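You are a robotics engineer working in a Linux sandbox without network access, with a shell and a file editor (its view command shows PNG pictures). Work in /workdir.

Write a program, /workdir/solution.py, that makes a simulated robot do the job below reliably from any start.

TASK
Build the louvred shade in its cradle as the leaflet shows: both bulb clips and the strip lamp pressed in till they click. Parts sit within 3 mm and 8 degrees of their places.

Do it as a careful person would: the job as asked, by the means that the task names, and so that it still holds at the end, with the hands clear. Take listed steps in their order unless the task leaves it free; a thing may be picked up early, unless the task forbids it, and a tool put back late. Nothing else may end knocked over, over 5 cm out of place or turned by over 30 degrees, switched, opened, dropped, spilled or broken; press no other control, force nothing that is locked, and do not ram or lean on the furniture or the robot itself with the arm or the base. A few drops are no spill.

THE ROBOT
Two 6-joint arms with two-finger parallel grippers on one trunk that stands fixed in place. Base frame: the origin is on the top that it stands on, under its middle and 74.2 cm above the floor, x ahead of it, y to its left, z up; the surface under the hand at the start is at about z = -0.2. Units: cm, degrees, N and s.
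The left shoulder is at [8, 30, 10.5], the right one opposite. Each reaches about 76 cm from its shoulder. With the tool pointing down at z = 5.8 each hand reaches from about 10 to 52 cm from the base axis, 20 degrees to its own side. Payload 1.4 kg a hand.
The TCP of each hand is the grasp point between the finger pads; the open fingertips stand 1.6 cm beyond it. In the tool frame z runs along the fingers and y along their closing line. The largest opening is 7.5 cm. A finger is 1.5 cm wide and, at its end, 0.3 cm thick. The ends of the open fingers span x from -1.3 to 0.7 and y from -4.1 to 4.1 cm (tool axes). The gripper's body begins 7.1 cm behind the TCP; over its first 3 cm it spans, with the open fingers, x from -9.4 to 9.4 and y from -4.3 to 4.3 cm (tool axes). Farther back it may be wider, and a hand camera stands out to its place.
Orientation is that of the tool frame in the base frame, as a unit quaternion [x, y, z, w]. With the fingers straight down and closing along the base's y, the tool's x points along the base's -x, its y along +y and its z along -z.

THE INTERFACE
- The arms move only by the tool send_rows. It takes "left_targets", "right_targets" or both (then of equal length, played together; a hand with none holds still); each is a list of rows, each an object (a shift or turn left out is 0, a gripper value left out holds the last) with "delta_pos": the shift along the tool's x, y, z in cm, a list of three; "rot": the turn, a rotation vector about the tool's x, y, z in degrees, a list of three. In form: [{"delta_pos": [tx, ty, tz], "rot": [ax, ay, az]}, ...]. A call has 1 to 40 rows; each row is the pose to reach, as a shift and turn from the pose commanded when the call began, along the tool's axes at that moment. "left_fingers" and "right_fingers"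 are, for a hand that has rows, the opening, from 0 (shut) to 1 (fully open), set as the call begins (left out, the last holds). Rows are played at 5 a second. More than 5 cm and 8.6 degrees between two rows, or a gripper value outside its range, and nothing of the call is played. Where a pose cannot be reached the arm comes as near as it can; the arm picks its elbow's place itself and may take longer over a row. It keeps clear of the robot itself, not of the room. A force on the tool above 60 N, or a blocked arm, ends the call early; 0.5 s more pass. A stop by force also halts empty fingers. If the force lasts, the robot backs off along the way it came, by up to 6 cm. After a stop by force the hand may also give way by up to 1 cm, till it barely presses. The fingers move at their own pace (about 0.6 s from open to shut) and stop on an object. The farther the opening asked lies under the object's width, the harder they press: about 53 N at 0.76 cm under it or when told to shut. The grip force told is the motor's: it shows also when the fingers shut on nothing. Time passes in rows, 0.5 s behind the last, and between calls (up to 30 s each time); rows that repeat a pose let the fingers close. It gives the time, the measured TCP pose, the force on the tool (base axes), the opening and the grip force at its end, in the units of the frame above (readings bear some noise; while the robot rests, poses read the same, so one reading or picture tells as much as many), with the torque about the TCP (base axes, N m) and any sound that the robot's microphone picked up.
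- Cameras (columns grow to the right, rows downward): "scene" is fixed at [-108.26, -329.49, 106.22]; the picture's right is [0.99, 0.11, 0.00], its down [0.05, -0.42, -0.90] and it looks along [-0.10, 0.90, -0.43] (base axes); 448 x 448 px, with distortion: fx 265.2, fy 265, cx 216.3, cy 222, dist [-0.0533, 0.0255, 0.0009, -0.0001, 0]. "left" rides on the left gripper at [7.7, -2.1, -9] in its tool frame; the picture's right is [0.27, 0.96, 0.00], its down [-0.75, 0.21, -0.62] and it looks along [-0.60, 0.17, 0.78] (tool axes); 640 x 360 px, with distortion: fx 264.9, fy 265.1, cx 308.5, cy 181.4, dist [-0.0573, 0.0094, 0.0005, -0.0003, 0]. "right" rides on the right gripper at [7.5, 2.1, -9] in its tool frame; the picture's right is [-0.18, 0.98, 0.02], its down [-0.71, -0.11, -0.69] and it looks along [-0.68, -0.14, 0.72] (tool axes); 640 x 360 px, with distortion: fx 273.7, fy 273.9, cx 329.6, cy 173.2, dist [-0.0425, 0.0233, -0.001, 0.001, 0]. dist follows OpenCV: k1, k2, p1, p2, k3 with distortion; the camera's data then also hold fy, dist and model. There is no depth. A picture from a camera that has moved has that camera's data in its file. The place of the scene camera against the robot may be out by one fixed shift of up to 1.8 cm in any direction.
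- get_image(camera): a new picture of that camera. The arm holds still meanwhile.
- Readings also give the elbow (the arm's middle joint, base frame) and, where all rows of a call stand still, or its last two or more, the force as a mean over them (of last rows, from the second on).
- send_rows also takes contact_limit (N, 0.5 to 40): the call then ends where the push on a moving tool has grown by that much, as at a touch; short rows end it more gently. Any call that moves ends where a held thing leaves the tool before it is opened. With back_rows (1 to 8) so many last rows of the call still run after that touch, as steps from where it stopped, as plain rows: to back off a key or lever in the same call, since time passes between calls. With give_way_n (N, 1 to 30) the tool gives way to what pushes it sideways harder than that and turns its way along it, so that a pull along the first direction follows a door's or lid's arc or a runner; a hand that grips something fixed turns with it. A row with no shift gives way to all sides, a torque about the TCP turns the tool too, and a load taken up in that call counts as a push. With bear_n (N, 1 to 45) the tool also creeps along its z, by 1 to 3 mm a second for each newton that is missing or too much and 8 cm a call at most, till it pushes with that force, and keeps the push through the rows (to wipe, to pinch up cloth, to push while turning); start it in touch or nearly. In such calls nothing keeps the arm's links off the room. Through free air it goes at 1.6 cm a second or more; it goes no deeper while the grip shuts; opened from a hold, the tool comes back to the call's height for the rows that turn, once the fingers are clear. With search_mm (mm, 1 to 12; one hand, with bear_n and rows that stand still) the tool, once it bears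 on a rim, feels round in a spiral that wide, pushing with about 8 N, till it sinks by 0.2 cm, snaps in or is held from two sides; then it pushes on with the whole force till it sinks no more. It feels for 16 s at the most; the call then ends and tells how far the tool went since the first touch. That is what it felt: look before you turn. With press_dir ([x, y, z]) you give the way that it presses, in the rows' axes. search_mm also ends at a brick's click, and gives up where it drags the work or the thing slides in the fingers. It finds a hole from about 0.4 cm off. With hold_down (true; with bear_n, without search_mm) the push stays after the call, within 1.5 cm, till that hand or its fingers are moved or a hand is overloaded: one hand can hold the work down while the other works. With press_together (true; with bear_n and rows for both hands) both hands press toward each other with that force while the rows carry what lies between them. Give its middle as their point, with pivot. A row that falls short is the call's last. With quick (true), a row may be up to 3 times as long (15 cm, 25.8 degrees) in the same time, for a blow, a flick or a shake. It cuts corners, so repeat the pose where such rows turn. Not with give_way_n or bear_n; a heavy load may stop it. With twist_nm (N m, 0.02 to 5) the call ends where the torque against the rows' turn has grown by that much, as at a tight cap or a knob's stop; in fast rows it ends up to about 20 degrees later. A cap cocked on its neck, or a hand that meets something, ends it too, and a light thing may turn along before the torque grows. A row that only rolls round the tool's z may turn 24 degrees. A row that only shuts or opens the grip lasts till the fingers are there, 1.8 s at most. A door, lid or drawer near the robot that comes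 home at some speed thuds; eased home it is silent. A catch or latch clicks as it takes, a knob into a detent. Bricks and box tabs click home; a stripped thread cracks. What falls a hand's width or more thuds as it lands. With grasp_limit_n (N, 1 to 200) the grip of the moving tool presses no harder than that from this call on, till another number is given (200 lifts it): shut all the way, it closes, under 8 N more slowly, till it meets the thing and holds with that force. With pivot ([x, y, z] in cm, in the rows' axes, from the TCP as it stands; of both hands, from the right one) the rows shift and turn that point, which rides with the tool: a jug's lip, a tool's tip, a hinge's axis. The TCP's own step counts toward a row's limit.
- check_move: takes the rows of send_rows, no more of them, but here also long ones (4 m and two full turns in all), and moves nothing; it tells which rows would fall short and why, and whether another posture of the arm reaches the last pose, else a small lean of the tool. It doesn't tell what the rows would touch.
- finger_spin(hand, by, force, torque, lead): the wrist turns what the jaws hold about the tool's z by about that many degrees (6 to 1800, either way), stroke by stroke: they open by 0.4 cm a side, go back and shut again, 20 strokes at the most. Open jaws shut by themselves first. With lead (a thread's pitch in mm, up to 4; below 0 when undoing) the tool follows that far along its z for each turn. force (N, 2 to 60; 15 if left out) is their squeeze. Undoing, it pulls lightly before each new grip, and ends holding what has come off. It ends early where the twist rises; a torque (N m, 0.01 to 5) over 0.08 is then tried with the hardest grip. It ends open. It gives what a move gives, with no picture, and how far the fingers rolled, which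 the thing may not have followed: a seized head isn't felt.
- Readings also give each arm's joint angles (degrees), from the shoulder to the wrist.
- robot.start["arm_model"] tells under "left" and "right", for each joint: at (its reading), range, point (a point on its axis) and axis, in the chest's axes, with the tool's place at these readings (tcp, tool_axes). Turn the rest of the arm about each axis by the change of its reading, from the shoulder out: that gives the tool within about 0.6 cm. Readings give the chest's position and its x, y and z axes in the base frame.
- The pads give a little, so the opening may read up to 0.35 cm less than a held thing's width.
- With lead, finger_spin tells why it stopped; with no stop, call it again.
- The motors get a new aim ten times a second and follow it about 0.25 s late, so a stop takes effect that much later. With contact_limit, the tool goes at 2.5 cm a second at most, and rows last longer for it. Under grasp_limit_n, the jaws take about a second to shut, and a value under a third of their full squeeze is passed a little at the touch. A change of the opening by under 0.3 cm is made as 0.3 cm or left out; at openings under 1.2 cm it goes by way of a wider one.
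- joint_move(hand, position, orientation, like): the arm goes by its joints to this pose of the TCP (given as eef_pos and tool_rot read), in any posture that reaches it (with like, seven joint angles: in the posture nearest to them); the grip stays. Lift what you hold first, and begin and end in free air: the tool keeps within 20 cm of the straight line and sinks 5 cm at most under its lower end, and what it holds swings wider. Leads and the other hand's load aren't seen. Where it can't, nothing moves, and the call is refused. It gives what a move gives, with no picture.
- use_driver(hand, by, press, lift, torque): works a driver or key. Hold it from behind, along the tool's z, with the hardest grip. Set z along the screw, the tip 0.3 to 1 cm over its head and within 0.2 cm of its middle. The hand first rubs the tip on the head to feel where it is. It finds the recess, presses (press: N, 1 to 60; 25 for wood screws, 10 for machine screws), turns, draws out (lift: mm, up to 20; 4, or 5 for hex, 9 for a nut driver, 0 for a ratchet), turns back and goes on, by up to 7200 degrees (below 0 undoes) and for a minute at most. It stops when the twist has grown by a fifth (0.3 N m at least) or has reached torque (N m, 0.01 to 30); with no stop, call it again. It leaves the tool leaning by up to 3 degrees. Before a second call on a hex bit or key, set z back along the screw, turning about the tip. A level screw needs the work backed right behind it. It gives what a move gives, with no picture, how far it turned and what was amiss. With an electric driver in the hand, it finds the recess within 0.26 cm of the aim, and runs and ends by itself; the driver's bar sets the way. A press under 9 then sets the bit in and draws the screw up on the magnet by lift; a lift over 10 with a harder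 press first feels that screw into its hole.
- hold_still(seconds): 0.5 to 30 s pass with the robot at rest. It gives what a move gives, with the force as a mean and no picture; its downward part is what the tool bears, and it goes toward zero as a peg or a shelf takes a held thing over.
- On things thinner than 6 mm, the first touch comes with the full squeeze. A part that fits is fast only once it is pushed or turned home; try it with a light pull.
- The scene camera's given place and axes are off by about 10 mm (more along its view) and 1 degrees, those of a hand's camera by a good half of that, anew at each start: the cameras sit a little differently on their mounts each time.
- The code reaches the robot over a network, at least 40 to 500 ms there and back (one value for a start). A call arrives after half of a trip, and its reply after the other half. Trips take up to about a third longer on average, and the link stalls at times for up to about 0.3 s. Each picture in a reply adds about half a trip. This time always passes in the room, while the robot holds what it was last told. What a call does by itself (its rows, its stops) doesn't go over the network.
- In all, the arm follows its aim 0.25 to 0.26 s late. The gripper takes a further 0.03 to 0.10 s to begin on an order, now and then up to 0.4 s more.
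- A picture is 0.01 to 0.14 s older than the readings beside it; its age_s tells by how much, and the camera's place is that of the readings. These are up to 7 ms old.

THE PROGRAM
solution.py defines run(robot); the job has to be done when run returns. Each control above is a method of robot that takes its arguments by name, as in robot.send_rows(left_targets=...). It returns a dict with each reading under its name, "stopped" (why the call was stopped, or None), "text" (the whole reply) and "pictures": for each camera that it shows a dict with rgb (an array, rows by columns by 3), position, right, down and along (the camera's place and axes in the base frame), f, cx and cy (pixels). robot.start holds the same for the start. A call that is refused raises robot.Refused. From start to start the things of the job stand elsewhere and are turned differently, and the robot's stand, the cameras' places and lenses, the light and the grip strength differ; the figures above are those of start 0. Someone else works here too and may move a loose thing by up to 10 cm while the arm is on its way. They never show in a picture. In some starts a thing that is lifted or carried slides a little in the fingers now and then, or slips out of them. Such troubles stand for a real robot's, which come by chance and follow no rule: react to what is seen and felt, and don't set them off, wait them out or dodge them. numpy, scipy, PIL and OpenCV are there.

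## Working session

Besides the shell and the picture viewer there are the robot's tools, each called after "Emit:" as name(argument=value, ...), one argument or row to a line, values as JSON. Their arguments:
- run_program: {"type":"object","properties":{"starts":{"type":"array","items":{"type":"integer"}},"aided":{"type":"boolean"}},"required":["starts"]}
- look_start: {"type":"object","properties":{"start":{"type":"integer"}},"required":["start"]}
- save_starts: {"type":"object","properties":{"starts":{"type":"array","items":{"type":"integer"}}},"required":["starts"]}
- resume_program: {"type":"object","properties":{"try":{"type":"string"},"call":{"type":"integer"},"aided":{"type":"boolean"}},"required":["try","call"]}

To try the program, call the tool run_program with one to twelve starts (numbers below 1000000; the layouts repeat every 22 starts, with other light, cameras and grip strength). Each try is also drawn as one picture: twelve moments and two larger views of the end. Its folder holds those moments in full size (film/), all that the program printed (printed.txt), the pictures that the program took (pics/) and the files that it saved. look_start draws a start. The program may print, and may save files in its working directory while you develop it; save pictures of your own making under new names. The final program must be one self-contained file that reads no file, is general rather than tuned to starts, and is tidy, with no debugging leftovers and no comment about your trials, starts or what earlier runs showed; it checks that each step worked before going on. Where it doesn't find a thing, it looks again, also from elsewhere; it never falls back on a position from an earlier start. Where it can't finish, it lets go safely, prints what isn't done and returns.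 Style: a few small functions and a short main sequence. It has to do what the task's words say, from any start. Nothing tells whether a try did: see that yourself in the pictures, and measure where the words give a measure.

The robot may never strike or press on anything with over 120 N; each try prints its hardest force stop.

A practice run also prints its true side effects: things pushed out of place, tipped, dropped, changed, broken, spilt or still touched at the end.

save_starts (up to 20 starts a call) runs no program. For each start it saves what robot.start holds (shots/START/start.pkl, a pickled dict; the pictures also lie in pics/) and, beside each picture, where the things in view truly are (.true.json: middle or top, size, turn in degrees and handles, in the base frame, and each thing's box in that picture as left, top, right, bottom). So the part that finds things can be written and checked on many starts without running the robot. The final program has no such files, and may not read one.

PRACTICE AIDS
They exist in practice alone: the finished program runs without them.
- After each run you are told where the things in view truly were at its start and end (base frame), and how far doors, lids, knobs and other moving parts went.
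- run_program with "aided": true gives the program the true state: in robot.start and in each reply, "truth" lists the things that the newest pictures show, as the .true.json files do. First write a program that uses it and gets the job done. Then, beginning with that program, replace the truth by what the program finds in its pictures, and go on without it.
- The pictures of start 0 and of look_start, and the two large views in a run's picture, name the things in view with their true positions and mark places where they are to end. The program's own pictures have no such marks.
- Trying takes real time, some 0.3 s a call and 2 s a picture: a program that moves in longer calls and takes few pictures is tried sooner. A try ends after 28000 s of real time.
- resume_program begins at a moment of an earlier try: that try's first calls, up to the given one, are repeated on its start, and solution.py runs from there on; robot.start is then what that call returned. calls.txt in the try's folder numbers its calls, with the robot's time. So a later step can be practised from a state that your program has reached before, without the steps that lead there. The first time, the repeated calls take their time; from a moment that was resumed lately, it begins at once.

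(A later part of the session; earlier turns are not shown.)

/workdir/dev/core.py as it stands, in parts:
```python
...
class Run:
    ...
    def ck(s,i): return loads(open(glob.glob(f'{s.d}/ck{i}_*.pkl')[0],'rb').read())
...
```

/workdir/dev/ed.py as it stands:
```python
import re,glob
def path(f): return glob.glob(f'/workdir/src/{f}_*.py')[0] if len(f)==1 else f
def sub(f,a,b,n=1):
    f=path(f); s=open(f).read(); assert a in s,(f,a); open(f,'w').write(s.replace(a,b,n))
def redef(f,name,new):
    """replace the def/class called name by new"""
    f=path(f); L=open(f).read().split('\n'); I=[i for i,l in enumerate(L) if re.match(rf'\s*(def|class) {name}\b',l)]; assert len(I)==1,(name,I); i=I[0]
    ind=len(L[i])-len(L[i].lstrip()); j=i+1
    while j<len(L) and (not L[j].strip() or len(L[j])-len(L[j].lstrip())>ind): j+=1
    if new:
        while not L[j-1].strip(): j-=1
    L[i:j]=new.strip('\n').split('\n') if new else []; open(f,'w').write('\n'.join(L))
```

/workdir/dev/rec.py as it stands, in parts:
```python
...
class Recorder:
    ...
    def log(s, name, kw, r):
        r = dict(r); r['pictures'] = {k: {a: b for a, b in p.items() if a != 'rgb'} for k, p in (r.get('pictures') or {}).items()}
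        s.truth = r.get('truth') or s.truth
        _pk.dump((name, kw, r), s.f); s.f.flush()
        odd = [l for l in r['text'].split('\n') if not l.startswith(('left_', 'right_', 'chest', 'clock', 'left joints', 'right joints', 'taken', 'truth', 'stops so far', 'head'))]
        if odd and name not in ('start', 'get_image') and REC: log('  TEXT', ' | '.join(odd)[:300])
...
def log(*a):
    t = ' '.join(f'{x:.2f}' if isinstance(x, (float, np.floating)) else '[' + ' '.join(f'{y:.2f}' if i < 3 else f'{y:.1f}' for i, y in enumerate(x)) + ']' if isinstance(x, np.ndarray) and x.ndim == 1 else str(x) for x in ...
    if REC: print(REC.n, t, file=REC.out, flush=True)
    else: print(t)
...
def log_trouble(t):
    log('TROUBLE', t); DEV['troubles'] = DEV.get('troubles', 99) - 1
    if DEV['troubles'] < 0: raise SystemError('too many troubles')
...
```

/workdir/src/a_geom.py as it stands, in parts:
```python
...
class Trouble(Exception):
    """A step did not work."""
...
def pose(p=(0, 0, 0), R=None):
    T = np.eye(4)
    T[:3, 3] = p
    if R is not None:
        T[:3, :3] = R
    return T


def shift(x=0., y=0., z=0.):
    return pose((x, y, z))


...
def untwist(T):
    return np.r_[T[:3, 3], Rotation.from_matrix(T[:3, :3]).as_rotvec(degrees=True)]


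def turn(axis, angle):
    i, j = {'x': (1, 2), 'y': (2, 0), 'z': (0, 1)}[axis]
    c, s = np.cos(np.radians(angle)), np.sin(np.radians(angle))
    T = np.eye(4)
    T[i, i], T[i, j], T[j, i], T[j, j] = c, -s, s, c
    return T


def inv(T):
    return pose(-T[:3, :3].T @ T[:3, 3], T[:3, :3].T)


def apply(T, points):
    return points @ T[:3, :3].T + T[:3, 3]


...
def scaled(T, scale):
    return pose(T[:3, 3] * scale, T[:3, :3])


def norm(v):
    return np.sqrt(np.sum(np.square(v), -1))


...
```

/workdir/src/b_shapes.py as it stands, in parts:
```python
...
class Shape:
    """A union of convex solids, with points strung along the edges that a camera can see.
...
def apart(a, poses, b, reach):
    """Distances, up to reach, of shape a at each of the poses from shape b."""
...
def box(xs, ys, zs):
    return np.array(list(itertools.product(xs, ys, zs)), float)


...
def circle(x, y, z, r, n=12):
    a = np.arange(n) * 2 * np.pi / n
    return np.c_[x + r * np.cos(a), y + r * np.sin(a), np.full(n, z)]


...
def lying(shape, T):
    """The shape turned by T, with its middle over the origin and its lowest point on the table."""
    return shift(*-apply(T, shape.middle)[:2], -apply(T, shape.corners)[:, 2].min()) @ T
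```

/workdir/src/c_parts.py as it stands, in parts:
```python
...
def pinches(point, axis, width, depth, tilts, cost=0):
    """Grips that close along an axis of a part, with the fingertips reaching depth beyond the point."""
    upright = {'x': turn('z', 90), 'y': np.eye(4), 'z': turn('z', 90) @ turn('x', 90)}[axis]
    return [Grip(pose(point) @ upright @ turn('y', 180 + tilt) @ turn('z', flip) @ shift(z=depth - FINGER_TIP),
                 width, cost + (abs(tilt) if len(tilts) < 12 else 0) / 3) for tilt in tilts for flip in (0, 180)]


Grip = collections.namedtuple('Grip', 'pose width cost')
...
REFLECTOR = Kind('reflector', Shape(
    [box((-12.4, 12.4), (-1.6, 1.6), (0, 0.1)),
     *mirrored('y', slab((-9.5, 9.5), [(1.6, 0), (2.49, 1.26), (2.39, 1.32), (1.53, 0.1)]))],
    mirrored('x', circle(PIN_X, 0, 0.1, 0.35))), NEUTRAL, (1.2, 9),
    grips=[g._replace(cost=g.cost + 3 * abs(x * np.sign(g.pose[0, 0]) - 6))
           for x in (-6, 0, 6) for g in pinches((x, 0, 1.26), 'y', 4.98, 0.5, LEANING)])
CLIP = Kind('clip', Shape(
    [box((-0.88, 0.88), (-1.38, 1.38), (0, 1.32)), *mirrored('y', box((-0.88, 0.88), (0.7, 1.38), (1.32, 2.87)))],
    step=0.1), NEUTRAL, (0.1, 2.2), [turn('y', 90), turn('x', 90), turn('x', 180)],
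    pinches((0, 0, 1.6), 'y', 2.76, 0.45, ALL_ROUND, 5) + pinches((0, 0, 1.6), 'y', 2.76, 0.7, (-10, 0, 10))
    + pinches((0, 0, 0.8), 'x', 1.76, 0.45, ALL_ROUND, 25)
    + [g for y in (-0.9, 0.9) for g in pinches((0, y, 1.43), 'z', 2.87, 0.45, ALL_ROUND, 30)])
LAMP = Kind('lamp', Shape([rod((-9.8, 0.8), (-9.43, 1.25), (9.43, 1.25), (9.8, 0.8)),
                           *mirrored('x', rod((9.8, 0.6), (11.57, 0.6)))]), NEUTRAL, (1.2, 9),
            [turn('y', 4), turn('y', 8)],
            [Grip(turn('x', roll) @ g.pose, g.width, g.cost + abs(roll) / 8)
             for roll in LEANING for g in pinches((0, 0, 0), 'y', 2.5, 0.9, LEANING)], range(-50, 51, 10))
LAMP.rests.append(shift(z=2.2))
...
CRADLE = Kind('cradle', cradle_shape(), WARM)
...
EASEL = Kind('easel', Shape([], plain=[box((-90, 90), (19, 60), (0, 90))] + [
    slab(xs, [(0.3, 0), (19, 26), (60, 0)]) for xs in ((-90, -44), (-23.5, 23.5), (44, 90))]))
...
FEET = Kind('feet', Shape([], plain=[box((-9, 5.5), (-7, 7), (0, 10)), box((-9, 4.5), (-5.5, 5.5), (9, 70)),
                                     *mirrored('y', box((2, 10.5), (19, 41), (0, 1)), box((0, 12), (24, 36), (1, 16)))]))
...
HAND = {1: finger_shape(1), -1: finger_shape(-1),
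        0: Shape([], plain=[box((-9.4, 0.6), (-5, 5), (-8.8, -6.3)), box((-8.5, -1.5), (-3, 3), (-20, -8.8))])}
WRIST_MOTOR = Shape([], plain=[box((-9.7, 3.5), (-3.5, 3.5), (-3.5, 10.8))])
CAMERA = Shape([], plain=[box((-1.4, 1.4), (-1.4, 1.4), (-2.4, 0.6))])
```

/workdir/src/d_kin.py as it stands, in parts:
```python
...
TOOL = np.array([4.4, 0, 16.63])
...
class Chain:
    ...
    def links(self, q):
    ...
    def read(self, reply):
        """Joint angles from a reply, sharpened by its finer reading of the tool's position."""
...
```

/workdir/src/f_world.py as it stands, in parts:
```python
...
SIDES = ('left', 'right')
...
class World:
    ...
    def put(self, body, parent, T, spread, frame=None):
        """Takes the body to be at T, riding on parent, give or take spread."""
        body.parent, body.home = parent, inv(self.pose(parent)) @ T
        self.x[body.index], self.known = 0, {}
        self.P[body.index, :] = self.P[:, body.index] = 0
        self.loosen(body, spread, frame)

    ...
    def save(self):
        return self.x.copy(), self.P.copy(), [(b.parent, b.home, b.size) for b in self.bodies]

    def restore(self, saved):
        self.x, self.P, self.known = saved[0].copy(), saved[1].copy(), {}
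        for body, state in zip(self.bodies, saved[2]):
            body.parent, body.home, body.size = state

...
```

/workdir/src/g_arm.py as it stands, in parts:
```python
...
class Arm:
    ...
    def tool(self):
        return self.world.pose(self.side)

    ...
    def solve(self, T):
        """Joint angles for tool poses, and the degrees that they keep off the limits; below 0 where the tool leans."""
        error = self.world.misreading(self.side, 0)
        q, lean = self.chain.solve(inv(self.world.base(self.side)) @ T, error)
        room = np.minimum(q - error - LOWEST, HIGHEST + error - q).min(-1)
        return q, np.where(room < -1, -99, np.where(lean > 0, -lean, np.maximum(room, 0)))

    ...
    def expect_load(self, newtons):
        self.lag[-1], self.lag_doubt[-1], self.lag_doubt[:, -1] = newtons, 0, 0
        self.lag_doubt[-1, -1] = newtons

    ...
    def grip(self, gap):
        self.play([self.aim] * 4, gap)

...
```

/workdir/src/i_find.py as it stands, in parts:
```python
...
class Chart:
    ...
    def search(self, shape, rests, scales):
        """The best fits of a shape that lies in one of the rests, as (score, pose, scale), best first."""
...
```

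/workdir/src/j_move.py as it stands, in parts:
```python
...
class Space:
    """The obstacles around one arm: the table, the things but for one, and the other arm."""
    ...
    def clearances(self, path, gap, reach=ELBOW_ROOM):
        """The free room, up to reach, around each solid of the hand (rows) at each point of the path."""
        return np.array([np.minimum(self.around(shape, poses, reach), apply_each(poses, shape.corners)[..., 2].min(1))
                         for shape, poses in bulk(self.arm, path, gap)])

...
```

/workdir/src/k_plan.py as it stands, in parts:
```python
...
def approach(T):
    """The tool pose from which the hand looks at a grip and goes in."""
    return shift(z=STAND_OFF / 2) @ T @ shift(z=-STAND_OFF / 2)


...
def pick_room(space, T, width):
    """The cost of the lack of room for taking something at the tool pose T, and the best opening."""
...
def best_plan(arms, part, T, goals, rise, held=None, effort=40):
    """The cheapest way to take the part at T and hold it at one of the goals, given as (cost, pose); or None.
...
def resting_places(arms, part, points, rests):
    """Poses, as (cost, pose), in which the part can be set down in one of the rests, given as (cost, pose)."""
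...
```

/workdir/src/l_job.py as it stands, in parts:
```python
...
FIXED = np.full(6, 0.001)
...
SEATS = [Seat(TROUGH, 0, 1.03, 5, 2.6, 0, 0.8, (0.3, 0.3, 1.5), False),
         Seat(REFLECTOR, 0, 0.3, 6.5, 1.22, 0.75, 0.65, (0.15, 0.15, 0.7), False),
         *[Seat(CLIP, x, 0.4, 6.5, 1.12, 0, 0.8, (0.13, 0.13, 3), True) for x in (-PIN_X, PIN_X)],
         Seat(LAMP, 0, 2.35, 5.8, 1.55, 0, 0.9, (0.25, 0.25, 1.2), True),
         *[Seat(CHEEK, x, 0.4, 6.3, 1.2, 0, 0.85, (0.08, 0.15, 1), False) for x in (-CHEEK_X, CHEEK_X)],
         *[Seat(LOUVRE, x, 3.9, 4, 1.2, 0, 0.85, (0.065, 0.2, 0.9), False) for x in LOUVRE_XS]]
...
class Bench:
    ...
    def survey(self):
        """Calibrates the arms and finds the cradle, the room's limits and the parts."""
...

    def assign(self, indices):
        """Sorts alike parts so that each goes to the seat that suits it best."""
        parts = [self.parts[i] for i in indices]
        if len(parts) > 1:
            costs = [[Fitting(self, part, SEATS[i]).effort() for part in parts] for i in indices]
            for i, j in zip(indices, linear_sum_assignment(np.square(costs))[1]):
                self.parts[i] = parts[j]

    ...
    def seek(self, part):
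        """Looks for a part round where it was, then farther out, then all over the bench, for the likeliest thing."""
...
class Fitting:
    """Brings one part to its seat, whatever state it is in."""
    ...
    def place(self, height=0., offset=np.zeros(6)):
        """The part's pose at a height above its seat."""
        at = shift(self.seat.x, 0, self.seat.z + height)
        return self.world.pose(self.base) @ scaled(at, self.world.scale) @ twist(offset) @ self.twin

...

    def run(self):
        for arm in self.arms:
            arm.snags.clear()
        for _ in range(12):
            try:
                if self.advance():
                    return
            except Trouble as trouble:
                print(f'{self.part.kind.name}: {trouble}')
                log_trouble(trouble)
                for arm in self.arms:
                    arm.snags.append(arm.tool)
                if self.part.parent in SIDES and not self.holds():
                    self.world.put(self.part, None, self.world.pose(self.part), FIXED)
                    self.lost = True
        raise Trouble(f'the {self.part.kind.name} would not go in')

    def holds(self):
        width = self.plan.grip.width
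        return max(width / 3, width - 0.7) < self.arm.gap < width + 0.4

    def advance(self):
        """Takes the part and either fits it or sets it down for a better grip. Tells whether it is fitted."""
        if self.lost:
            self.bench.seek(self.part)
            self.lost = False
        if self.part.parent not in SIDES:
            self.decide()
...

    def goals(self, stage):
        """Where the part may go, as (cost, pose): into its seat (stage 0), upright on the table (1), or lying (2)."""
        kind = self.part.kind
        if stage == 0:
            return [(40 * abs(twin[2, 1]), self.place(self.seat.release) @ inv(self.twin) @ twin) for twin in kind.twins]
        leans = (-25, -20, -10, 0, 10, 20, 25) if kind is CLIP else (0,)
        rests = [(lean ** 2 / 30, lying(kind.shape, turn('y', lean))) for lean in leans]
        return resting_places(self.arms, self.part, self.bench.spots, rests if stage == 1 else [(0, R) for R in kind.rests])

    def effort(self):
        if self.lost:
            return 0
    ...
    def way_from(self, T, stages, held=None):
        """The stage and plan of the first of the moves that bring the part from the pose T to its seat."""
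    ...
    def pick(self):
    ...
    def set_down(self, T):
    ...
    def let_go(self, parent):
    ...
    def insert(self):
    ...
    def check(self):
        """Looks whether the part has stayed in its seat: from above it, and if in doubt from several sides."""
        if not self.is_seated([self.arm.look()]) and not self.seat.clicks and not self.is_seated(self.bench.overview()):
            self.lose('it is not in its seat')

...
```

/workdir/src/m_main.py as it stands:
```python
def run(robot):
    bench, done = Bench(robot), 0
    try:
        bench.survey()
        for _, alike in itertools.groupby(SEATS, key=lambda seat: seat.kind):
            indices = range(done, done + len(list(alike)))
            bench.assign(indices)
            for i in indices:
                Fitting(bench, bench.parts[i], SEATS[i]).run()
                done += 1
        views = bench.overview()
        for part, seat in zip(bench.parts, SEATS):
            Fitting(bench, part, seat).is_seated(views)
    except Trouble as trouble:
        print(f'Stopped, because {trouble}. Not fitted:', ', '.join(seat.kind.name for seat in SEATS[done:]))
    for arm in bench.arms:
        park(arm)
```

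```bash
cd /workdir && cat > dev/t10.py <<'E'
exec(open('/workdir/dev/core.py').read())
import re
P=pickle.load(open('runs/016_start21/probe.pkl','rb'))
R=Run('016_start21') if 0 else None
b=Run('015_start21').ck(0); W=b.world; a=b.arms[0]; ch=a.chain
M=W.mounts['left']
def solids(q,gap=4.7):
    L=ch.links(q); T=L[5]@pose(TOOL)
    return [(HAND[1],T@shift(y=gap/2)),(HAND[-1],T@shift(y=-gap/2)),(HAND[0],T),(CAMERA,T@M),(WRIST_MOTOR,L[3])]
rows=[]
for q,t in P:
    bad='body' in t; m=re.search(r'row ([\d, ]+) \(row (\d).*short by ([\d.]+)',t)
    pts=[apply(T,s.skin) for s,T in solids(q)]
    # radial distance from the shoulder axis for points under 17 cm; from the mast axis
    rs=[np.where(p[:,2]<17,norm(p[:,:2]-[6,30]),99).min() for p in pts]
    rm=[norm(p[:,:2]-np.clip(p[:,:2],[-9,-4],[2,4])).min() for p in pts]
    tip=ch.tool(q)[:3,3]
    rows.append((bad,tip,rs,rm,m and m.groups(),q,'end' in t))
for name,k in (('shoulder',2),('mast',3)):
    print(name)
    S=[r for r in rows if (min(r[2])-6<min(r[3])-3)==(k==2) and not r[6]]
    S.sort(key=lambda r:min(r[k]))
    print(' '.join(f"{min(r[k]):.1f}{'X' if r[0] else ''}" for r in S))
    for r in [r for r in S if r[0]][-12:]: print(r[1].round(1),np.round(r[k],1),r[4],r[5].round())
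E
python dev/t10.py
```

```text
shoulder
0.5X 3.0X 3.7X 3.8 4.4 4.6X 4.7 4.8X 4.9X 5.0X 5.1 5.3X 5.3X 5.4X 5.4 5.5X 5.5 5.5X 5.6X 5.6 5.6 5.7 5.7 5.7X 5.8 5.8 5.8 5.8X 5.8X 5.8 5.8 5.9X 5.9 6.0 6.1X 6.1X 6.1X 6.2 6.2X 6.2 6.2X 6.3 6.4 6.4 6.4X 6.4X 6.4 6.4X 6.4X 6.5X 6.5 6.5 6.6 6.6X 6.7 6.7 6.7 6.7 6.7 6.7X 6.7 6.8 6.8 6.8 6.9X 6.9 6.9 6.9 6.9 6.9 6.9X 7.0 7.0 7.0 7.0 7.1 7.2X 7.2 7.2 7.3 7.3 7.3 7.4 7.4 7.4 7.5 7.5X 7.6 7.6 7.6 7.8 7.8 7.8X 7.8 7.8 7.9 7.9 7.9 7.9 8.0 8.1 8.1X 8.1 8.2 8.2 8.3 8.3 8.3 8.4 8.4 8.4 8.4 8.5 8.5X 8.5 8.6 8.6X 8.6 8.6 8.6 8.7 8.7 8.8X 8.8 8.9 8.9 8.9 9.0 9.0X 9.0 9.1 9.1 9.1 9.1 9.1 9.2 9.2 9.2 9.3 9.4 9.4 9.4 9.4 9.4X 9.5 9.5 9.6 9.6 9.6 9.6 9.7 9.7 9.7 9.8 9.9 9.9 9.9X 9.9 10.1 10.1 10.1 10.1 10.1 10.1 10.2 10.2 10.2X 10.2 10.3 10.3 10.3 10.3 10.3 10.4 10.4 10.4 10.4 10.5 10.5 10.6 10.6 10.7 10.8 10.8 10.9 11.0 11.1 11.1 11.1 11.1 11.2 11.3 11.4 11.6 11.6 11.6 11.7 11.8 12.0 12.0 12.0 12.0 12.2 12.2 12.5 12.8 12.8 13.2 13.6
[13.3 43.   4.2] [ 7.4 14.9  6.9 15.2  7.9] ('2', '2', '1.8') [108. -34. 156.  58.  26. -70.]
[10.5 38.9  4.4] [ 7.2 11.6  9.4  7.7 16.3] ('2', '2', '4.5') [108.  18. 135.  74.  25.   1.]
[ 8.3 20.   2.9] [ 7.5 11.9  7.8  8.3 12.8] ('2', '2', '4.5') [-44. -10. 144.  63.  14. -22.]
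[19.2 27.8  2.7] [ 9.1 13.6  9.1  7.8 13.2] ('2', '2', '4.5') [-56.   4. 143.  70. -49. -81.]
[12.7 37.7  4.8] [ 8.1 11.   8.5  8.2 18.5] ('2', '2', '1.1') [ 54. -18. 139.  68.  -5. -32.]
[14.9 37.8  2.6] [ 8.5 13.6  8.6 15.7 14. ] ('2', '2', '2.7') [ 85.   5. 141.  67.  17. -52.]
[ 6.4 15.6  4.7] [ 8.8 16.4  8.6 16.4 10.3] ('2', '2', '0.7') [-56. -28. 146.  63.  13. -72.]
[20.4 23.9  2.4] [16.1  8.9  8.8 16.7 11.5] ('2', '2', '0.9') [-59. -16. 148.  59. -18.  87.]
[11.3 40.7  4.9] [ 9.  13.8  9.5 15.8 15.8] ('2', '2', '1.8') [104.   7. 135.  75.  16. -46.]
[ 5.4 42.8  4.4] [13.3 10.3 13.7  9.4 20.2] ('2', '2', '2.6') [ 80.  14. 124.  76.  -3.  26.]
[ 5.4 44.7  3.3] [10.1 15.8  9.9 10.  14. ] ('2', '2', '2.2') [132.  -9. 144.  56.  28. -23.]
[10.5 43.   3.3] [10.2 15.4 10.2 10.3 14.1] ('2', '2', '0.5') [ 96. -14. 142.  58.  13. -28.]
mast
0.3X 0.4 0.6 0.7 0.7X 0.7 0.9X 1.1 1.2 1.4 1.4 1.4 1.5 1.5 1.5 1.8 1.8 1.8 1.9 2.0 2.1X 2.1X 2.1X 2.2X 2.3 2.3 2.3 2.4 2.6 2.6 2.7 2.7 2.7X 2.8 2.8 2.9X 3.0 3.2 3.2 3.3 3.3 3.4 3.7 3.7 3.8 3.9 3.9 3.9 4.0 4.0 4.0 4.1 4.1X 4.1 4.2 4.3 4.3 4.4 4.4 4.4 4.4 4.5 4.7 4.7 4.8 4.9 4.9 5.0 5.0 5.1 5.1 5.1 5.1 5.1 5.2X 5.3 5.5 5.7 5.8 5.9 5.9 6.0 6.0 6.4 6.4 6.5 6.7 6.8 6.8 6.8 6.9 7.0 7.1 7.2 7.3 7.3 7.4 7.6 7.7 7.7 7.7 7.7 7.8 7.8 8.0 8.1 8.2 8.2X 8.2 8.4 8.6 8.8 9.0 9.2 9.3 9.8 10.9
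[12.9 13.4  5.8] [ 7.1 14.4  6.5 11.6  0.3] ('1, 2', '1', '9.5') [-120.  -11.  151.   60.  -41.   80.]
[ 5.8 20.3  3.5] [ 8.6 16.   7.9 20.2  0.7] ('1, 2', '1', '10.9') [-97. -24. 145.  70.  11.  76.]
[ 6.1 10.1  2. ] [ 8.2  1.   0.9 16.   3.7] ('1, 2', '1', '18.0') [-83. -27. 151.  32.   8.  -0.]
[12.  18.8  5.9] [ 6.7  7.6  2.2 20.5  2.1] ('2', '2', '0.5') [-87.  -2. 131.  75.  -8.  44.]
[ 6.8 15.8  4.9] [ 7.3 14.2  7.1 10.5  2.1] ('1, 2', '1', '11.1') [-130.  -14.  144.   69.  -20.   76.]
[ 9.4 20.5  2.9] [14.8  9.5  2.1 11.   3.6] ('2', '2', '0.8') [-83.  16. 129.  77. -19. -53.]
[ 8.9 10.6  3.6] [ 2.2  7.7  2.4 18.5  2.9] ('1, 2', '1', '18.3') [-113.  -37.  159.   32.  -26.   49.]
[ 7.1 10.4  5.4] [ 2.7  8.3  3.  17.5  2.9] ('1, 2', '1', '16.8') [-110.  -40.  154.   39.  -15.   57.]
[10.1 17.8  4.8] [ 5.7 12.   5.4 22.1  2.9] ('2', '2', '2.3') [-108.  -30.  148.   61.  -17.   41.]
[ 5.1 17.9  2.2] [ 9.  16.5  8.8 14.7  4.1] ('1, 2', '1', '13.1') [-135.  -10.  147.   61.  -16.   51.]
[19.6 20.6  2.7] [21.  15.7  8.3 13.9  5.2] ('1, 2', '1', '1.1') [-79. -13. 151.  52. -57. -69.]
[17.2  7.7  3.7] [10.2  8.2  8.3 24.  13.8] ('1, 2', '1', '17.2') [-58. -33. 157.  20.  23.  78.]
```

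```bash
cd /workdir && cat >> dev/t10.py <<'E'
print()
def rate(F):
    c=np.array([min(apart(s,T[None],F,20)[0] for s,T in solids(r[5])) for r in rows]); bad=np.array([r[0] for r in rows])
    print(' '.join(f'{lo}:{bad[(c>=lo)&(c<lo+1)].sum()}/{((c>=lo)&(c<lo+1)).sum()}' for lo in np.arange(-2.5,6)))
rate(FEET.shape)
cyl=lambda r,z:np.vstack([circle(6,30,0,r),circle(6,30,z,r)])
for r,z in ((5,16),(6,16),(5,20),(6,20)):
    rate(Shape([],plain=[box((-9, 4), (-6, 6), (0, 10)), box((-9, 3), (-4.5, 4.5), (9, 70)),cyl(r,z)]))
# wrist-centre distance from the shoulder
d=np.array([[norm(ch.links(r[5])[k][:3,3]-ch.links(r[5])[1][:3,3]) for k in (3,4)]+[norm(apply(ch.tool(r[5]),np.array([-4.4,0,-8]))-ch.links(r[5])[1][:3,3])] for r in rows]); bad=np.array([r[0] for r in rows])
for k in range(3): print(' '.join(f'{lo}:{bad[(d[:,k]>=lo)&(d[:,k]<lo+1)].sum()}/{((d[:,k]>=lo)&(d[:,k]<lo+1)).sum()}' for lo in range(4,22)))
q=np.array([-97.7,-47.7,160,41,-34,-53]); L=ch.links(q); print([norm(L[k][:3,3]-L[1][:3,3]) for k in (3,4)],norm(apply(ch.tool(q),np.array([-4.4,0,-8]))-L[1][:3,3]))
E
python dev/t10.py | tail -9
```

```text
-2.5:2/5 -1.5:30/77 -0.5:15/56 0.5:5/69 1.5:2/68 2.5:0/54 3.5:0/1 4.5:0/0 5.5:0/0
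-2.5:0/0 -1.5:3/7 -0.5:12/27 0.5:22/68 1.5:7/65 2.5:8/71 3.5:2/59 4.5:0/24 5.5:0/9
-2.5:1/1 -1.5:7/15 -0.5:21/51 0.5:13/67 1.5:7/65 2.5:4/65 3.5:1/47 4.5:0/17 5.5:0/2
-2.5:1/1 -1.5:2/7 -0.5:12/26 0.5:20/67 1.5:8/68 2.5:9/69 3.5:1/60 4.5:0/23 5.5:0/7
-2.5:2/3 -1.5:7/16 -0.5:18/47 0.5:13/66 1.5:7/64 2.5:5/69 3.5:0/45 4.5:0/15 5.5:0/2
4:0/0 5:0/0 6:0/0 7:0/0 8:0/0 9:0/0 10:0/0 11:0/0 12:0/0 13:1/3 14:0/3 15:1/4 16:2/7 17:6/12 18:8/16 19:5/18 20:5/23 21:6/23
4:0/0 5:0/0 6:0/0 7:0/0 8:0/1 9:1/4 10:0/1 11:2/3 12:7/14 13:7/13 14:7/19 15:7/29 16:7/26 17:6/28 18:0/21 19:4/24 20:4/28 21:1/19
4:0/0 5:0/0 6:0/0 7:0/0 8:0/0 9:5/8 10:11/17 11:12/26 12:6/20 13:2/29 14:5/25 15:7/34 16:3/23 17:0/23 18:3/19 19:0/18 20:0/13 21:0/12
[np.float64(15.032148490779933), np.float64(11.461274093463176)] 12.935006234316702
```

```bash
cd /workdir && grep -H "TROUBLE" runs/01[0-5]*/log.txt | cut -c1-170 | uniq | head -30; dev/l 015_start4 95 125 "view|scan" 30; cat dev/tr.py
```

```text
runs/012_start0/log.txt:143 TROUBLE the robot stopped: stopped in row 3 (left hand): the arm was blocked; the commanded pose is now the measured one
runs/012_start0/log.txt:156 TROUBLE the robot stopped: stopped in row 3 (left hand): the arm was blocked; the commanded pose is now the measured one
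runs/012_start3/log.txt:164 TROUBLE it is not where it was
runs/012_start3/log.txt:182 TROUBLE it is not where it was
runs/012_start3/log.txt:202 TROUBLE it is not where it was
runs/012_start3/log.txt:226 TROUBLE the fingers missed it
runs/012_start5/log.txt:97 TROUBLE the robot stopped: stopped in row 7 (right hand): the held thing left the tool; the commanded pose is now the measured one
runs/012_start5/log.txt:99 TROUBLE it is not where it was
runs/012_start5/log.txt:113 TROUBLE there is no way to grip it
runs/013_start0/log.txt:88 TROUBLE it is not where it was
runs/013_start15/log.txt:249 TROUBLE there is no way to grip it
runs/013_start3/log.txt:232 TROUBLE it does not go in
runs/013_start3/log.txt:284 TROUBLE there is no way to grip it
runs/013_start5/log.txt:291 TROUBLE stopped in row 6 (right hand): the held thing left the tool; the commanded pose is now the measured one
runs/014_start6/log.txt:214 TROUBLE it is not where it was
runs/014_start6/log.txt:232 TROUBLE there is no way to grip it
runs/015_start14/log.txt:94 TROUBLE it is not where it was
runs/015_start14/log.txt:166 TROUBLE there is no way to grip it
runs/015_start21/log.txt:92 TROUBLE it is not where it was
runs/015_start21/log.txt:136 TROUBLE the arm fell short
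runs/015_start21/log.txt:142 TROUBLE the arm fell short
runs/015_start21/log.txt:148 TROUBLE the arm fell short
runs/015_start21/log.txt:154 TROUBLE the arm fell short
runs/015_start21/log.txt:160 TROUBLE the arm fell short
runs/015_start4/log.txt:78 TROUBLE stopped in row 6 (left hand): the held thing left the tool; the commanded pose is now the measured one
runs/015_start4/log.txt:123 TROUBLE the fingers missed it
runs/015_start4/log.txt:132 TROUBLE the fingers missed it
runs/015_start4/log.txt:141 TROUBLE the fingers missed it
runs/015_start4/log.txt:150 TROUBLE the fingers missed it
runs/015_start4/log.txt:239 TROUBLE it does not go in
98 grip [-.28 .20 .04 -.3 -.5 -.1] .31 .31
99 load 1.94
100 in hand [-.01 .03 0 .2 0 .2] 
102 in hand = [-.05 .66 4.90 .9 -.6 -.1]
105 in hand = [.07 .67 2.86 1.1 -.8 -.5]
107 lined 2 [.10 .03 0 .1 .8 -.1] 3.25
108 peck [.20 -.02 1.58 .5 -2.3 .2] T[38.2, -5.1, 5.5] 93.0 2
109 down [.31 -.04 .17 -.2 -.2 .2] T[38.2, -4.9, 4.1] 93.0 1
113 check trough 1 [.49 .12] [.50 .35] .66 T[38.2, -4.9, 4.1] 93.0 0
113 === 1 reflector cpu 32
113 plan 0 right 14.85 6.98 [38.38 -4.41 2.19 -.1 0 94.2] cpu 32
116 seen =
120 grip [-.29 -.84 -.53 .3 -.7 1.9] .25 5.21
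123 TROUBLE the fingers missed it
123 plan 0 right 14.89 6.98 [38.38 -4.41 2.19 -.1 0 94.2] cpu 32
125 seen [-.25 1.15 .14 -.2 -.5 2.3]
"""tr.py run from to name.."""
exec(open('/workdir/dev/core.py').read())
R=Run(sys.argv[1])
for n in range(int(sys.argv[2]),int(sys.argv[3])+1):
    nm,kw,r=R.L[n-R.n0]
    if nm=='get_image': continue
    s='left' if any(k.startswith('left') for k in kw) or kw.get('hand')=='left' else 'right'
    print(n,s[0],r[s+'_eef_pos'],'gap',round(kw.get(s+'_fingers',np.nan)*7.5,2),r[s+'_finger_gap'],r[s+'_grip_force'],r[s+'_wrist_force'],*[f"{t['name'][-6:]}{t['centre']}y{t['yaw']:.0f}t{t['tilt']}" for t in r.get('truth') or [] if any(k in t['name'] for k in sys.argv[4:])])
```

```bash
cd /workdir && dev/l 015_start4 70 80 "view|scan" 12; python dev/tr.py 015_start4 75 78 trough; dev/l 013_start5 284 292 "view|scan" 12;  python dev/tr.py 013_start5 288 291 clip; dev/l 012_start5 90 98 "view|scan" 12; python dev/tr.py 012_start5 94 97 trough
```

```text
71 seen [-.04 -.03 .01 0 0 0]
75 grip [.16 .02 .07 0 .4 -.2] .31 .31
76 load 1.61
77 in hand [.03 .03 .03 .1 .2 .2] 
78   TEXT stopped in row 6 (left hand): the held thing left the tool; the commanded pose is now the measured one
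78 TROUBLE stopped in row 6 (left hand): the held thing left the tool; the commanded pose is now the measured one
75 l [19.53, 24.79, 4.64] gap 0.0 0.31 50.3 [0.6, 0.6, 3.8] trough[23.8, 25.2, 2.9]y94t0
76 l [19.04, 25.12, 7.31] gap nan 0.31 49.3 [-0.7, -0.5, -6.0] trough[23.1, 25.5, 5.4]y94t2
78 l [26.87, 16.6, 13.24] gap nan 0.0 38.5 [-0.8, -0.4, 0.3] trough[23.9, 22.2, 2.9]y94t0
284 via clip right 18.94 4.76 [40.67 -49.83 .90 46.7 80.9 -46.7]
286 seen [.03 .01 -.01 0 0 -.1]
290 grip [-.14 .10 -.02 0 -.3 .1] 2.81 2.82
291   TEXT stopped in row 6 (right hand): the held thing left the tool; the commanded pose is now the measured one
291 TROUBLE stopped in row 6 (right hand): the held thing left the tool; the commanded pose is now the measured one
292 END cpu 35
289 r [40.91, -50.94, 1.45] gap nan 4.81 0.1 [1.3, -0.1, 3.1] b clip[40.7, -51.2, 0.8]y176t90 b clip[22.6, -31.2, 0.8]y-71t90
290 r [40.9, -50.93, 1.43] gap 0.0 2.81 51.0 [1.6, 0.9, 2.7] b clip[40.8, -51.1, 0.8]y35t90 b clip[22.6, -31.2, 0.8]y-71t90
291 r [40.54, -50.57, 4.51] gap nan 0.0 39.6 [-1.0, 0.4, 0.3] b clip[41.5, -50.7, 0.8]y-174t90 b clip[22.6, -31.2, 0.8]y-71t90
91 seen [.04 .10 .17 -.4 -.5 -.3]
95 grip [0 -.01 .04 0 0 .1] 4.89 5.09
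96   TEXT stopped in row 7 (right hand): the held thing left the tool; the commanded pose is now the measured one
97 TROUBLE the robot stopped: stopped in row 7 (right hand): the held thing left the tool; the commanded pose is now the measured one
94 r [19.18, -8.57, 1.92] gap nan 6.99 0.0 [0.1, 0.7, 2.8] trough[38.0, -10.4, 3.9]y85t0
95 r [19.18, -8.58, 1.92] gap 0.0 4.89 51.1 [0.8, 1.4, 4.4] trough[38.0, -10.4, 3.9]y85t0
96 r [19.16, -8.76, 5.12] gap nan 0.0 39.6 [-0.4, -0.4, -0.4] trough[38.0, -10.4, 3.9]y85t0
97 r [19.16, -8.76, 5.11] gap nan 0.0 39.1 [-0.5, -0.1, 0.5] trough[38.0, -10.4, 3.9]y85t0
```

```bash
cd /workdir && python - <<'E'
import sys; sys.path.insert(0,'dev')
from ed import *
redef('l','run','''
    def run(self):
        """Fits the part. If that fails, it is set down."""
        if not self.persist():
            if self.part.parent in SIDES:
                self.persist(aside=True)
            raise Trouble(f'the {self.part.kind.name} would not go in')

    def persist(self, aside=False):
        """Tries again and again to fit the part, or only to move it aside. Tells whether it worked."""
        for arm in self.arms:
            arm.snags.clear()
        for _ in range(14):
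            try:
                if self.advance(aside) or aside:
                    return True
            except Trouble as trouble:
                print(f'{self.part.kind.name}: {trouble}')
                log_trouble(trouble)
                for arm in self.arms:
                    arm.snags.append(arm.tool)
                if self.part.parent in SIDES and not self.holds():
                    self.world.put(self.part, None, self.world.pose(self.part), FIXED)
                    self.arm.expect_load(0)
                    self.lost = True
        return False
''')
redef('l','advance','''
    def advance(self, aside):
        """Takes the part and either fits it or sets it down for a better grip. Tells whether it is fitted."""
        if self.lost:
            self.bench.seek(self.part)
            self.lost = False
        if self.part.parent not in SIDES:
            self.decide(aside)
            self.pick()
        if not self.decide(aside, self.plan):
            self.set_down(self.plan.goal)
            return False
        self.insert()
        self.let_go(self.base)
        self.check()
        return True
''')
redef('l','goals','''
    def goals(self, stage):
        """Where the part may go, as (cost, pose): into its seat (stage 0), upright on the table (1), or any way up (2)."""
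        kind = self.part.kind
        if stage == 0:
            return [(40 * abs(twin[2, 1]), self.place(self.seat.release) @ inv(self.twin) @ twin) for twin in kind.twins]
        rests = [(0, rest) for rest in kind.rests[:3 if kind is CLIP else 1]]
        if kind is CLIP and stage == 1:
            rests = [(lean ** 2 / 30, lying(kind.shape, turn('y', lean))) for lean in (-25, -20, -10, 0, 10, 20, 25)]
        return resting_places(self.arms, self.part, self.bench.spots, rests)
''')
redef('l','decide','''
    def way_aside(self, held=None):
        goals = self.goals(2)
        plan = goals and best_plan(self.arms, self.part, self.world.pose(self.part), goals, 3, held)
        return plan and (2, plan)

    def is_hemmed_in(self):
        """Whether it is much easier to move the part aside now than to take it once the trough is seated."""
        start = self.world.save()
        self.world.put(self.base, None, Fitting(self.bench, self.base, SEATS[0]).place(), FIXED)
        later = self.way_from(self.world.pose(self.part), 3)
        self.world.restore(start)
        cost = later[1].cost if later else np.inf
        now = cost > 45 and self.way_aside()
        log('hemmed', self.part.kind.name, cost, now and now[1].cost)
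        return now and now[1].cost < cost - 20

    def decide(self, aside, held=None):
        """Makes a plan. Tells whether it leads straight to the seat."""
        way = not aside and self.way_from(self.world.pose(self.part), 3, held) or self.way_aside(held)
        if not way:
            self.lost = not held
            raise Trouble('there is no way to move it')
        stage, self.plan = way
        if stage == 0:
            self.twin = self.twin @ inv(self.place(self.seat.release)) @ self.plan.goal
        log('plan', stage, self.arm.side, self.plan.cost, self.plan.opening, untwist(self.plan.goal), f'cpu {_tm.process_time():.0f}') if not held or stage else 0
        return stage == 0
''')
sub('l','''    def assign(self, indices):''','''    def make_room(self):
        """Moves aside the loose parts that the seated trough would hem in."""
        for part, seat in zip(self.parts, SEATS):
            fitting = Fitting(self, part, seat)
            if part.kind in (REFLECTOR, CLIP, LAMP) and not fitting.lost and fitting.is_hemmed_in():
                fitting.persist(aside=True)

    def assign(self, indices):''')
sub('m',"        bench.survey()\n","        bench.survey()\n        bench.make_room()\n")
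E
cat > dev/t9.py <<'E'
exec(open('/workdir/dev/core.py').read())
for r in sys.argv[1:]:
    b=Run(r).ck(0)
    for a in b.arms: a.snags=[]
    W=b.world; E=[x for x in W.bodies if x.kind is EASEL][0]; W.put(E,None,W.pose(E)@shift(x=(inv(W.pose(E))@W.pose(b.cradle))[0,3]-3),FIXED)
    print(r)
    for i in (1,2,3,4):
        f=Fitting(b,b.parts[i],SEATS[i]); t=time.time()
        if not f.lost and f.is_hemmed_in(): f.decide(True)
E
python dev/t9.py 015_start4 015_start8 015_start14 015_start6 015_start21;  grep -h "view" runs/01[45]*/log.txt | grep -v "\[\]" | sed 's/.*\] \[//; s/\]//' | awk '{print ($1<$2||NF==1)?$1:$2, ($1>$2||NF==1)?$1:$2}' | sort -n -k2 | head -5
```

```text
015_start4
hemmed reflector 30.37 False
hemmed clip 68.90 66.57
hemmed clip 54.65 47.86
hemmed lamp inf None
015_start8
hemmed reflector 50.53 23.48
plan 2 right 23.48 7.08 [16.78 -10.90 0.00 0.0 0.0 0.0] cpu 4
hemmed clip 59.76 54.57
hemmed clip 27.69 False
hemmed lamp 30.67 False
015_start14
hemmed reflector 51.61 18.59
plan 2 left 18.59 6.41 [26.31 46.40 0.00 0.0 0.0 90.0] cpu 7
hemmed clip 45.78 45.78
hemmed clip 52.82 16.63
plan 2 left 16.63 4.89 [19.87 42.36 0.92 69.3 69.3 -69.3] cpu 9
hemmed lamp 15.24 False
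015_start6
hemmed reflector 24.56 False
hemmed clip 98.98 111.89
hemmed lamp 18.83 False
015_start21
hemmed reflector 26.96 False
hemmed clip 53.29 21.90
plan 2 left 21.90 4.96 [13.06 12.65 0.94 -110.4 29.6 110.4] cpu 11
hemmed clip 56.75 27.27
plan 2 left 27.27 4.96 [28.71 31.92 0.94 69.3 69.3 -69.3] cpu 11
hemmed lamp 16.33 False
0.01 0.01
0.08 0.08
-0.04 0.24
-0.02 0.32
0.04 0.33
```

```bash
cd /workdir && cat > dev/t11.py <<'E'
exec(open('/workdir/dev/core.py').read())
b=Run('015_start4').ck(0); W=b.world
for a in b.arms: a.snags=[]
L=b.parts[4]; T=W.pose(L); print(untwist(inv(W.pose(b.cradle))@T), untwist(T), W.scale)
f=Fitting(b,L,SEATS[4]); print(len(f.goals(2)))
for a in b.arms:
    S=Space(a,but=L)
    for x in (-6,-3,0,3,6):
      for g in pinches((x,0,0),'y',2.5,.9,(0,)):
        G=T@scaled(g.pose,W.scale); q,room=a.solve(G)
        if room>-10: print(a.side,x,room.round(),pick_room(S,G,2.6),S.clearances([q],3.3)[:,0])
E
python dev/t11.py; ls runs/015_start4/film | head -20
```

```text
[ 8.17 -7.77  1.08  6.69  0.25  3.28] [45.54  4.32  1.09  4.89  5.73 97.42] 1.04777759406517
28
left -3 -8.0 (inf, 3.3) [0.18 0.04 1.5  1.5  1.5 ]
left 0 -3.0 (inf, 3.3) [ 0.09 -0.59  1.5   1.5   1.5 ]
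left 3 3.0 (inf, 3.3) [ 0.04 -0.53  1.5   1.5   1.5 ]
left 6 0.0 (inf, 3.3) [-0.45  0.04  1.5   1.5   1.5 ]
left 6 9.0 (inf, 3.3) [ 0.04 -0.45  1.5   1.5   1.5 ]
right -6 -8.0 (np.float64(19.58029556274414), 3.3) [0.21 0.24 1.5  1.5  1.5 ]
right -6 -1.0 (np.float64(18.41698455810547), 3.3) [0.08 0.23 1.5  1.5  1.5 ]
right -3 -3.0 (np.float64(25.673873901367188), 3.3) [0.13 0.04 1.5  1.5  1.5 ]
right 0 -6.0 (inf, 3.3) [ 0.19 -0.59  1.5   1.5   1.5 ]
right 3 -8.0 (inf, 3.3) [ 0.23 -0.5   1.5   1.5   1.5 ]
00_0s.png
01_27s.png
02_45s.png
03_73s.png
04_103s.png
05_132s.png
06_183s.png
07_235s.png
08_291s.png
09_361s.png
10_423s.png
11_523s.png
```

```bash
cd /workdir && cat dev/v.py; python dev/v.py 015_start4 102 113 raw=1 z=1.2 cols=2; grep -h "lamp" runs/015_start4/log.txt | head -3; python - <<'E'
import json,glob
for s in range(22):
    th={}
    for f in glob.glob(f'/workdir/shots/{s}/pics/*.true.json'):
        d=json.load(open(f)); d=d if isinstance(d,list) else d.get('things',d)
        for t in d:
            if 'lamp' in t['name'] and 'strip' in t['name']: th[t['name']]=(t['centre'],t['size'],t.get('tilt'))
    print(s,list(th.values()))
E
```

```text
"""v.py run n n n ... [z=1] [cols=3] [raw=1] [crop=x,y,w,h]"""
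exec(open('/workdir/dev/core.py').read())
o=dict(z=1,cols=3,raw=0,crop=None); ims=[]; lab=[]
for a in sys.argv[1:]:
    if '=' in a: o[a.split('=')[0]]=eval(a.split('=')[1])
for a in sys.argv[1:]:
    if '=' in a: continue
    if '_' in a: R=Run(a); continue
    n=int(a); z=o['z']
    if n in R.looks and not o['raw']:
        W,v,b,bs=R.look(n); im=overlay(W,v,[b]+bs,z)
    else: im=cv2.resize(bright(R.pic(n)['rgb']),None,fx=z,fy=z,interpolation=cv2.INTER_CUBIC if z>1 else cv2.INTER_AREA)
    im=im[::-1,::-1]
    if o['crop']: x,y,w,h=[int(c*z) for c in o['crop']]; im=im[y:y+h,x:x+w]
    ims.append(im); lab.append(n)
montage(ims,'/workdir/pics/m.png',o['cols'],1,lab,flip=False)
68 find lamp 0.58 [45.56 4.31 1.09] False
0 [([47.8, 1.9, 1.9], [22.7, 2.4, 2.4], 5)]
1 [([48.6, 2.3, 1.6], [21.6, 2.3, 2.3], 5)]
2 [([50.2, -1.5, 1.1], [21.7, 2.3, 2.3], 5)]
3 [([44.6, -2.4, 2.1], [23.1, 2.5, 2.5], 5)]
4 [([45.4, 3.6, 1.2], [24.3, 2.6, 2.6], 9)]
5 [([49.7, -8.4, 2.1], [23.8, 2.6, 2.6], 5)]
6 [([47.4, 7.0, 2.0], [25.1, 2.7, 2.7], 4)]
7 [([49.3, -3.8, 1.7], [22.0, 2.4, 2.4], 5)]
8 [([49.8, -2.1, 1.7], [23.6, 2.5, 2.5], 5)]
9 [([45.4, -0.3, 1.5], [23.9, 2.6, 2.6], 5)]
10 [([49.9, -3.9, 2.3], [24.2, 2.6, 2.6], 5)]
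11 [([49.3, 13.8, 1.2], [23.1, 2.5, 2.5], 0)]
12 []
13 [([47.9, 2.2, 1.7], [22.1, 2.4, 2.4], 5)]
14 [([52.8, 35.3, 1.4], [24.3, 2.6, 2.6], 5)]
15 [([42.9, -5.7, 1.9], [24.3, 2.6, 2.6], 5)]
16 [([48.7, -1.6, 1.5], [22.9, 2.5, 2.5], 5)]
17 [([49.2, -3.1, 1.7], [24.4, 2.6, 2.6], 5)]
18 [([49.6, -5.6, 1.7], [23.5, 2.5, 2.5], 5)]
19 [([50.3, -0.7, 1.5], [23.4, 2.5, 2.5], 5)]
20 [([42.7, 38.8, 1.5], [22.3, 2.4, 2.4], 5)]
21 [([48.1, 2.6, 1.5], [24.9, 2.7, 2.7], 5)]
```

View /workdir/pics/m.png

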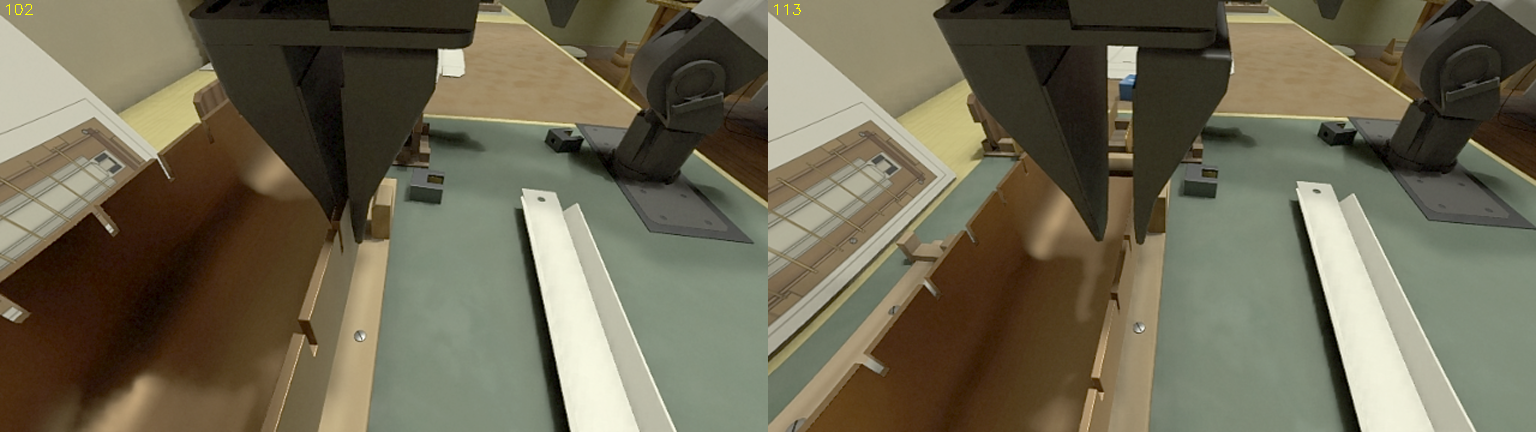

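```bash
cd /workdir && python - <<'E'
import sys; sys.path.insert(0,'dev')
from ed import *
sub('c','''            [Grip(turn('x', roll) @ g.pose, g.width, g.cost + abs(roll) / 8)
             for roll in LEANING for g in pinches((0, 0, 0), 'y', 2.5, 0.9, LEANING)], range(-50, 51, 10))''',
'''            [Grip(turn('x', roll) @ g.pose, g.width, g.cost + abs(roll) / 8) for roll in LEANING
             for depth, cost in ((0.9, 0), (0.5, 12)) for g in pinches((0, 0, 0), 'y', 2.5, depth, LEANING, cost)],
            range(-50, 51, 10))''')
redef('l','is_hemmed_in','''
    def is_hemmed_in(self):
        """Whether it is much easier to move the part aside now than to take it once the trough is seated."""
        world, T, start = self.world, self.world.pose(self.part), self.world.save()
        if apart(self.part.shape, (inv(world.pose(self.bench.cradle)) @ T)[None], CRADLE.shape, 6)[0] > 5:
            return False
        world.put(self.base, None, Fitting(self.bench, self.base, SEATS[0]).place(), FIXED)
        later = self.way_from(T, 3)
        world.restore(start)
        cost = later[1].cost if later else np.inf
        now = cost > 45 and self.way_aside()
        log('hemmed', self.part.kind.name, cost, now and now[1].cost)
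        return now and now[1].cost < cost - 20
''')
E
python dev/t9.py 015_start4 015_start8 015_start14 015_start6 015_start21; grep -H "view" runs/01[45]*/log.txt | grep -v "\[\]" | grep -E "\[(-?0\.0[0-9] ?)+\]$"; grep -h "view" runs/014_start3/log.txt | grep -v "\[\]" | tail -8
```

```text
015_start4
hemmed clip 54.65 47.86
hemmed lamp inf None
015_start8
hemmed reflector 50.53 23.48
plan 2 right 23.48 7.08 [16.78 -10.90 0.00 0.0 0.0 0.0] cpu 4
hemmed clip 27.69 False
hemmed lamp 30.67 False
015_start14
hemmed reflector 51.61 18.59
plan 2 left 18.59 6.41 [26.31 46.40 0.00 0.0 0.0 90.0] cpu 6
hemmed lamp 15.24 False
015_start6
hemmed reflector 24.56 False
hemmed lamp 18.83 False
015_start21
hemmed reflector 26.96 False
hemmed lamp 16.33 False
runs/014_start6/log.txt:122   view reflector [0.15 0.16 0.31] [0.01]
runs/014_start6/log.txt:211   view clip [-0.01 0.38 0.36] [0.08]
424   view louvre [0.51 0.48 0.44] [0.46 0.48]
426   view louvre [0.46 0.44 0.39] [0.38 0.49]
430   view louvre [0.40 0.39 0.35] [0.32 0.46]
434   view louvre [0.26 0.44 0.39] [0.49]
444   view louvre [0.58 0.54 0.51] [0.45 0.40]
446   view louvre [0.53 0.51 0.50] [0.48 0.47]
451   view louvre [0.48 0.45 0.42] [0.51 0.50]
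455   view louvre [0.53 0.49 0.45] [0.42]
```

```bash
cd /workdir && cat > dev/t11.py <<'E'
exec(open('/workdir/dev/core.py').read())
b=Run('015_start4').ck(0); W=b.world
for a in b.arms: a.snags=[]
L=b.parts[4]; T=W.pose(L); print(untwist(inv(W.pose(b.cradle))@T), untwist(T), W.scale)
print(untwist(inv(W.pose(b.cradle))@W.pose([x for x in W.bodies if x.kind is EASEL][0])))
for a in b.arms:
    S=Space(a,but=L)
    for roll in (-40,-30,-20,-10,0,10,20,30):
      for g in pinches((0,0,0),'y',2.5,.5,(0,)):
        G=T@turn('x',roll)@scaled(g.pose,W.scale); q,room=a.solve(np.array([shift(z=.2)@G,approach(G)]))
        if room[0]>-10: print(a.side,roll,room.round(),pick_room(S,G,2.6),S.clearances(q,3.3).min(1))
E
python dev/t11.py; python dev/v.py 014_start6 122 211 z=1.2 cols=2
```

```text
[ 8.17 -7.77  1.08  6.69  0.25  3.28] [45.54  4.32  1.09  4.89  5.73 97.42] 1.04777759406517
[  7.22 -15.69  -0.02  -0.03  -0.07 179.98]
left -40 [55. 48.] (inf, 3.3) [ 1.2  -0.57  1.5   1.5   1.5 ]
left -30 [42. 35.] (inf, 3.3) [ 1.5  -0.59  1.5   1.5   1.5 ]
left -20 [28. 21.] (inf, 3.3) [ 1.26 -0.61  1.5   1.5   1.5 ]
left -10 [13.  2.] (inf, 3.3) [ 0.98 -0.61  1.5   1.5   1.5 ]
left 0 [-4. -8.] (inf, 3.3) [ 0.73 -0.4   1.5   1.5   1.5 ]
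right -40 [51. 45.] (inf, 3.3) [-0.57  1.2   1.06  1.5   1.5 ]
right -40 [0. 0.] (inf, 3.3) [ 1.2  -0.57  1.5   1.5   1.5 ]
right -30 [34. 28.] (inf, 3.3) [-0.62  1.5   1.5   1.5   1.5 ]
right -30 [0. 0.] (inf, 3.3) [ 1.5  -0.59  1.5   1.5   1.5 ]
right -20 [10. -1.] (inf, 3.3) [-0.49  1.26  1.5   1.5   1.5 ]
right -20 [0. 0.] (inf, 3.3) [ 1.26 -0.61  1.5   1.5   1.5 ]
right -10 [ -8. -11.] (inf, 3.3) [-0.58  1.13  1.5   1.5   1.5 ]
right -10 [1. 1.] (inf, 3.3) [ 0.98 -0.61  1.5   1.5   1.5 ]
right 0 [ -6. -11.] (inf, 3.3) [ 0.81 -0.47  1.5   1.5   1.5 ]
```

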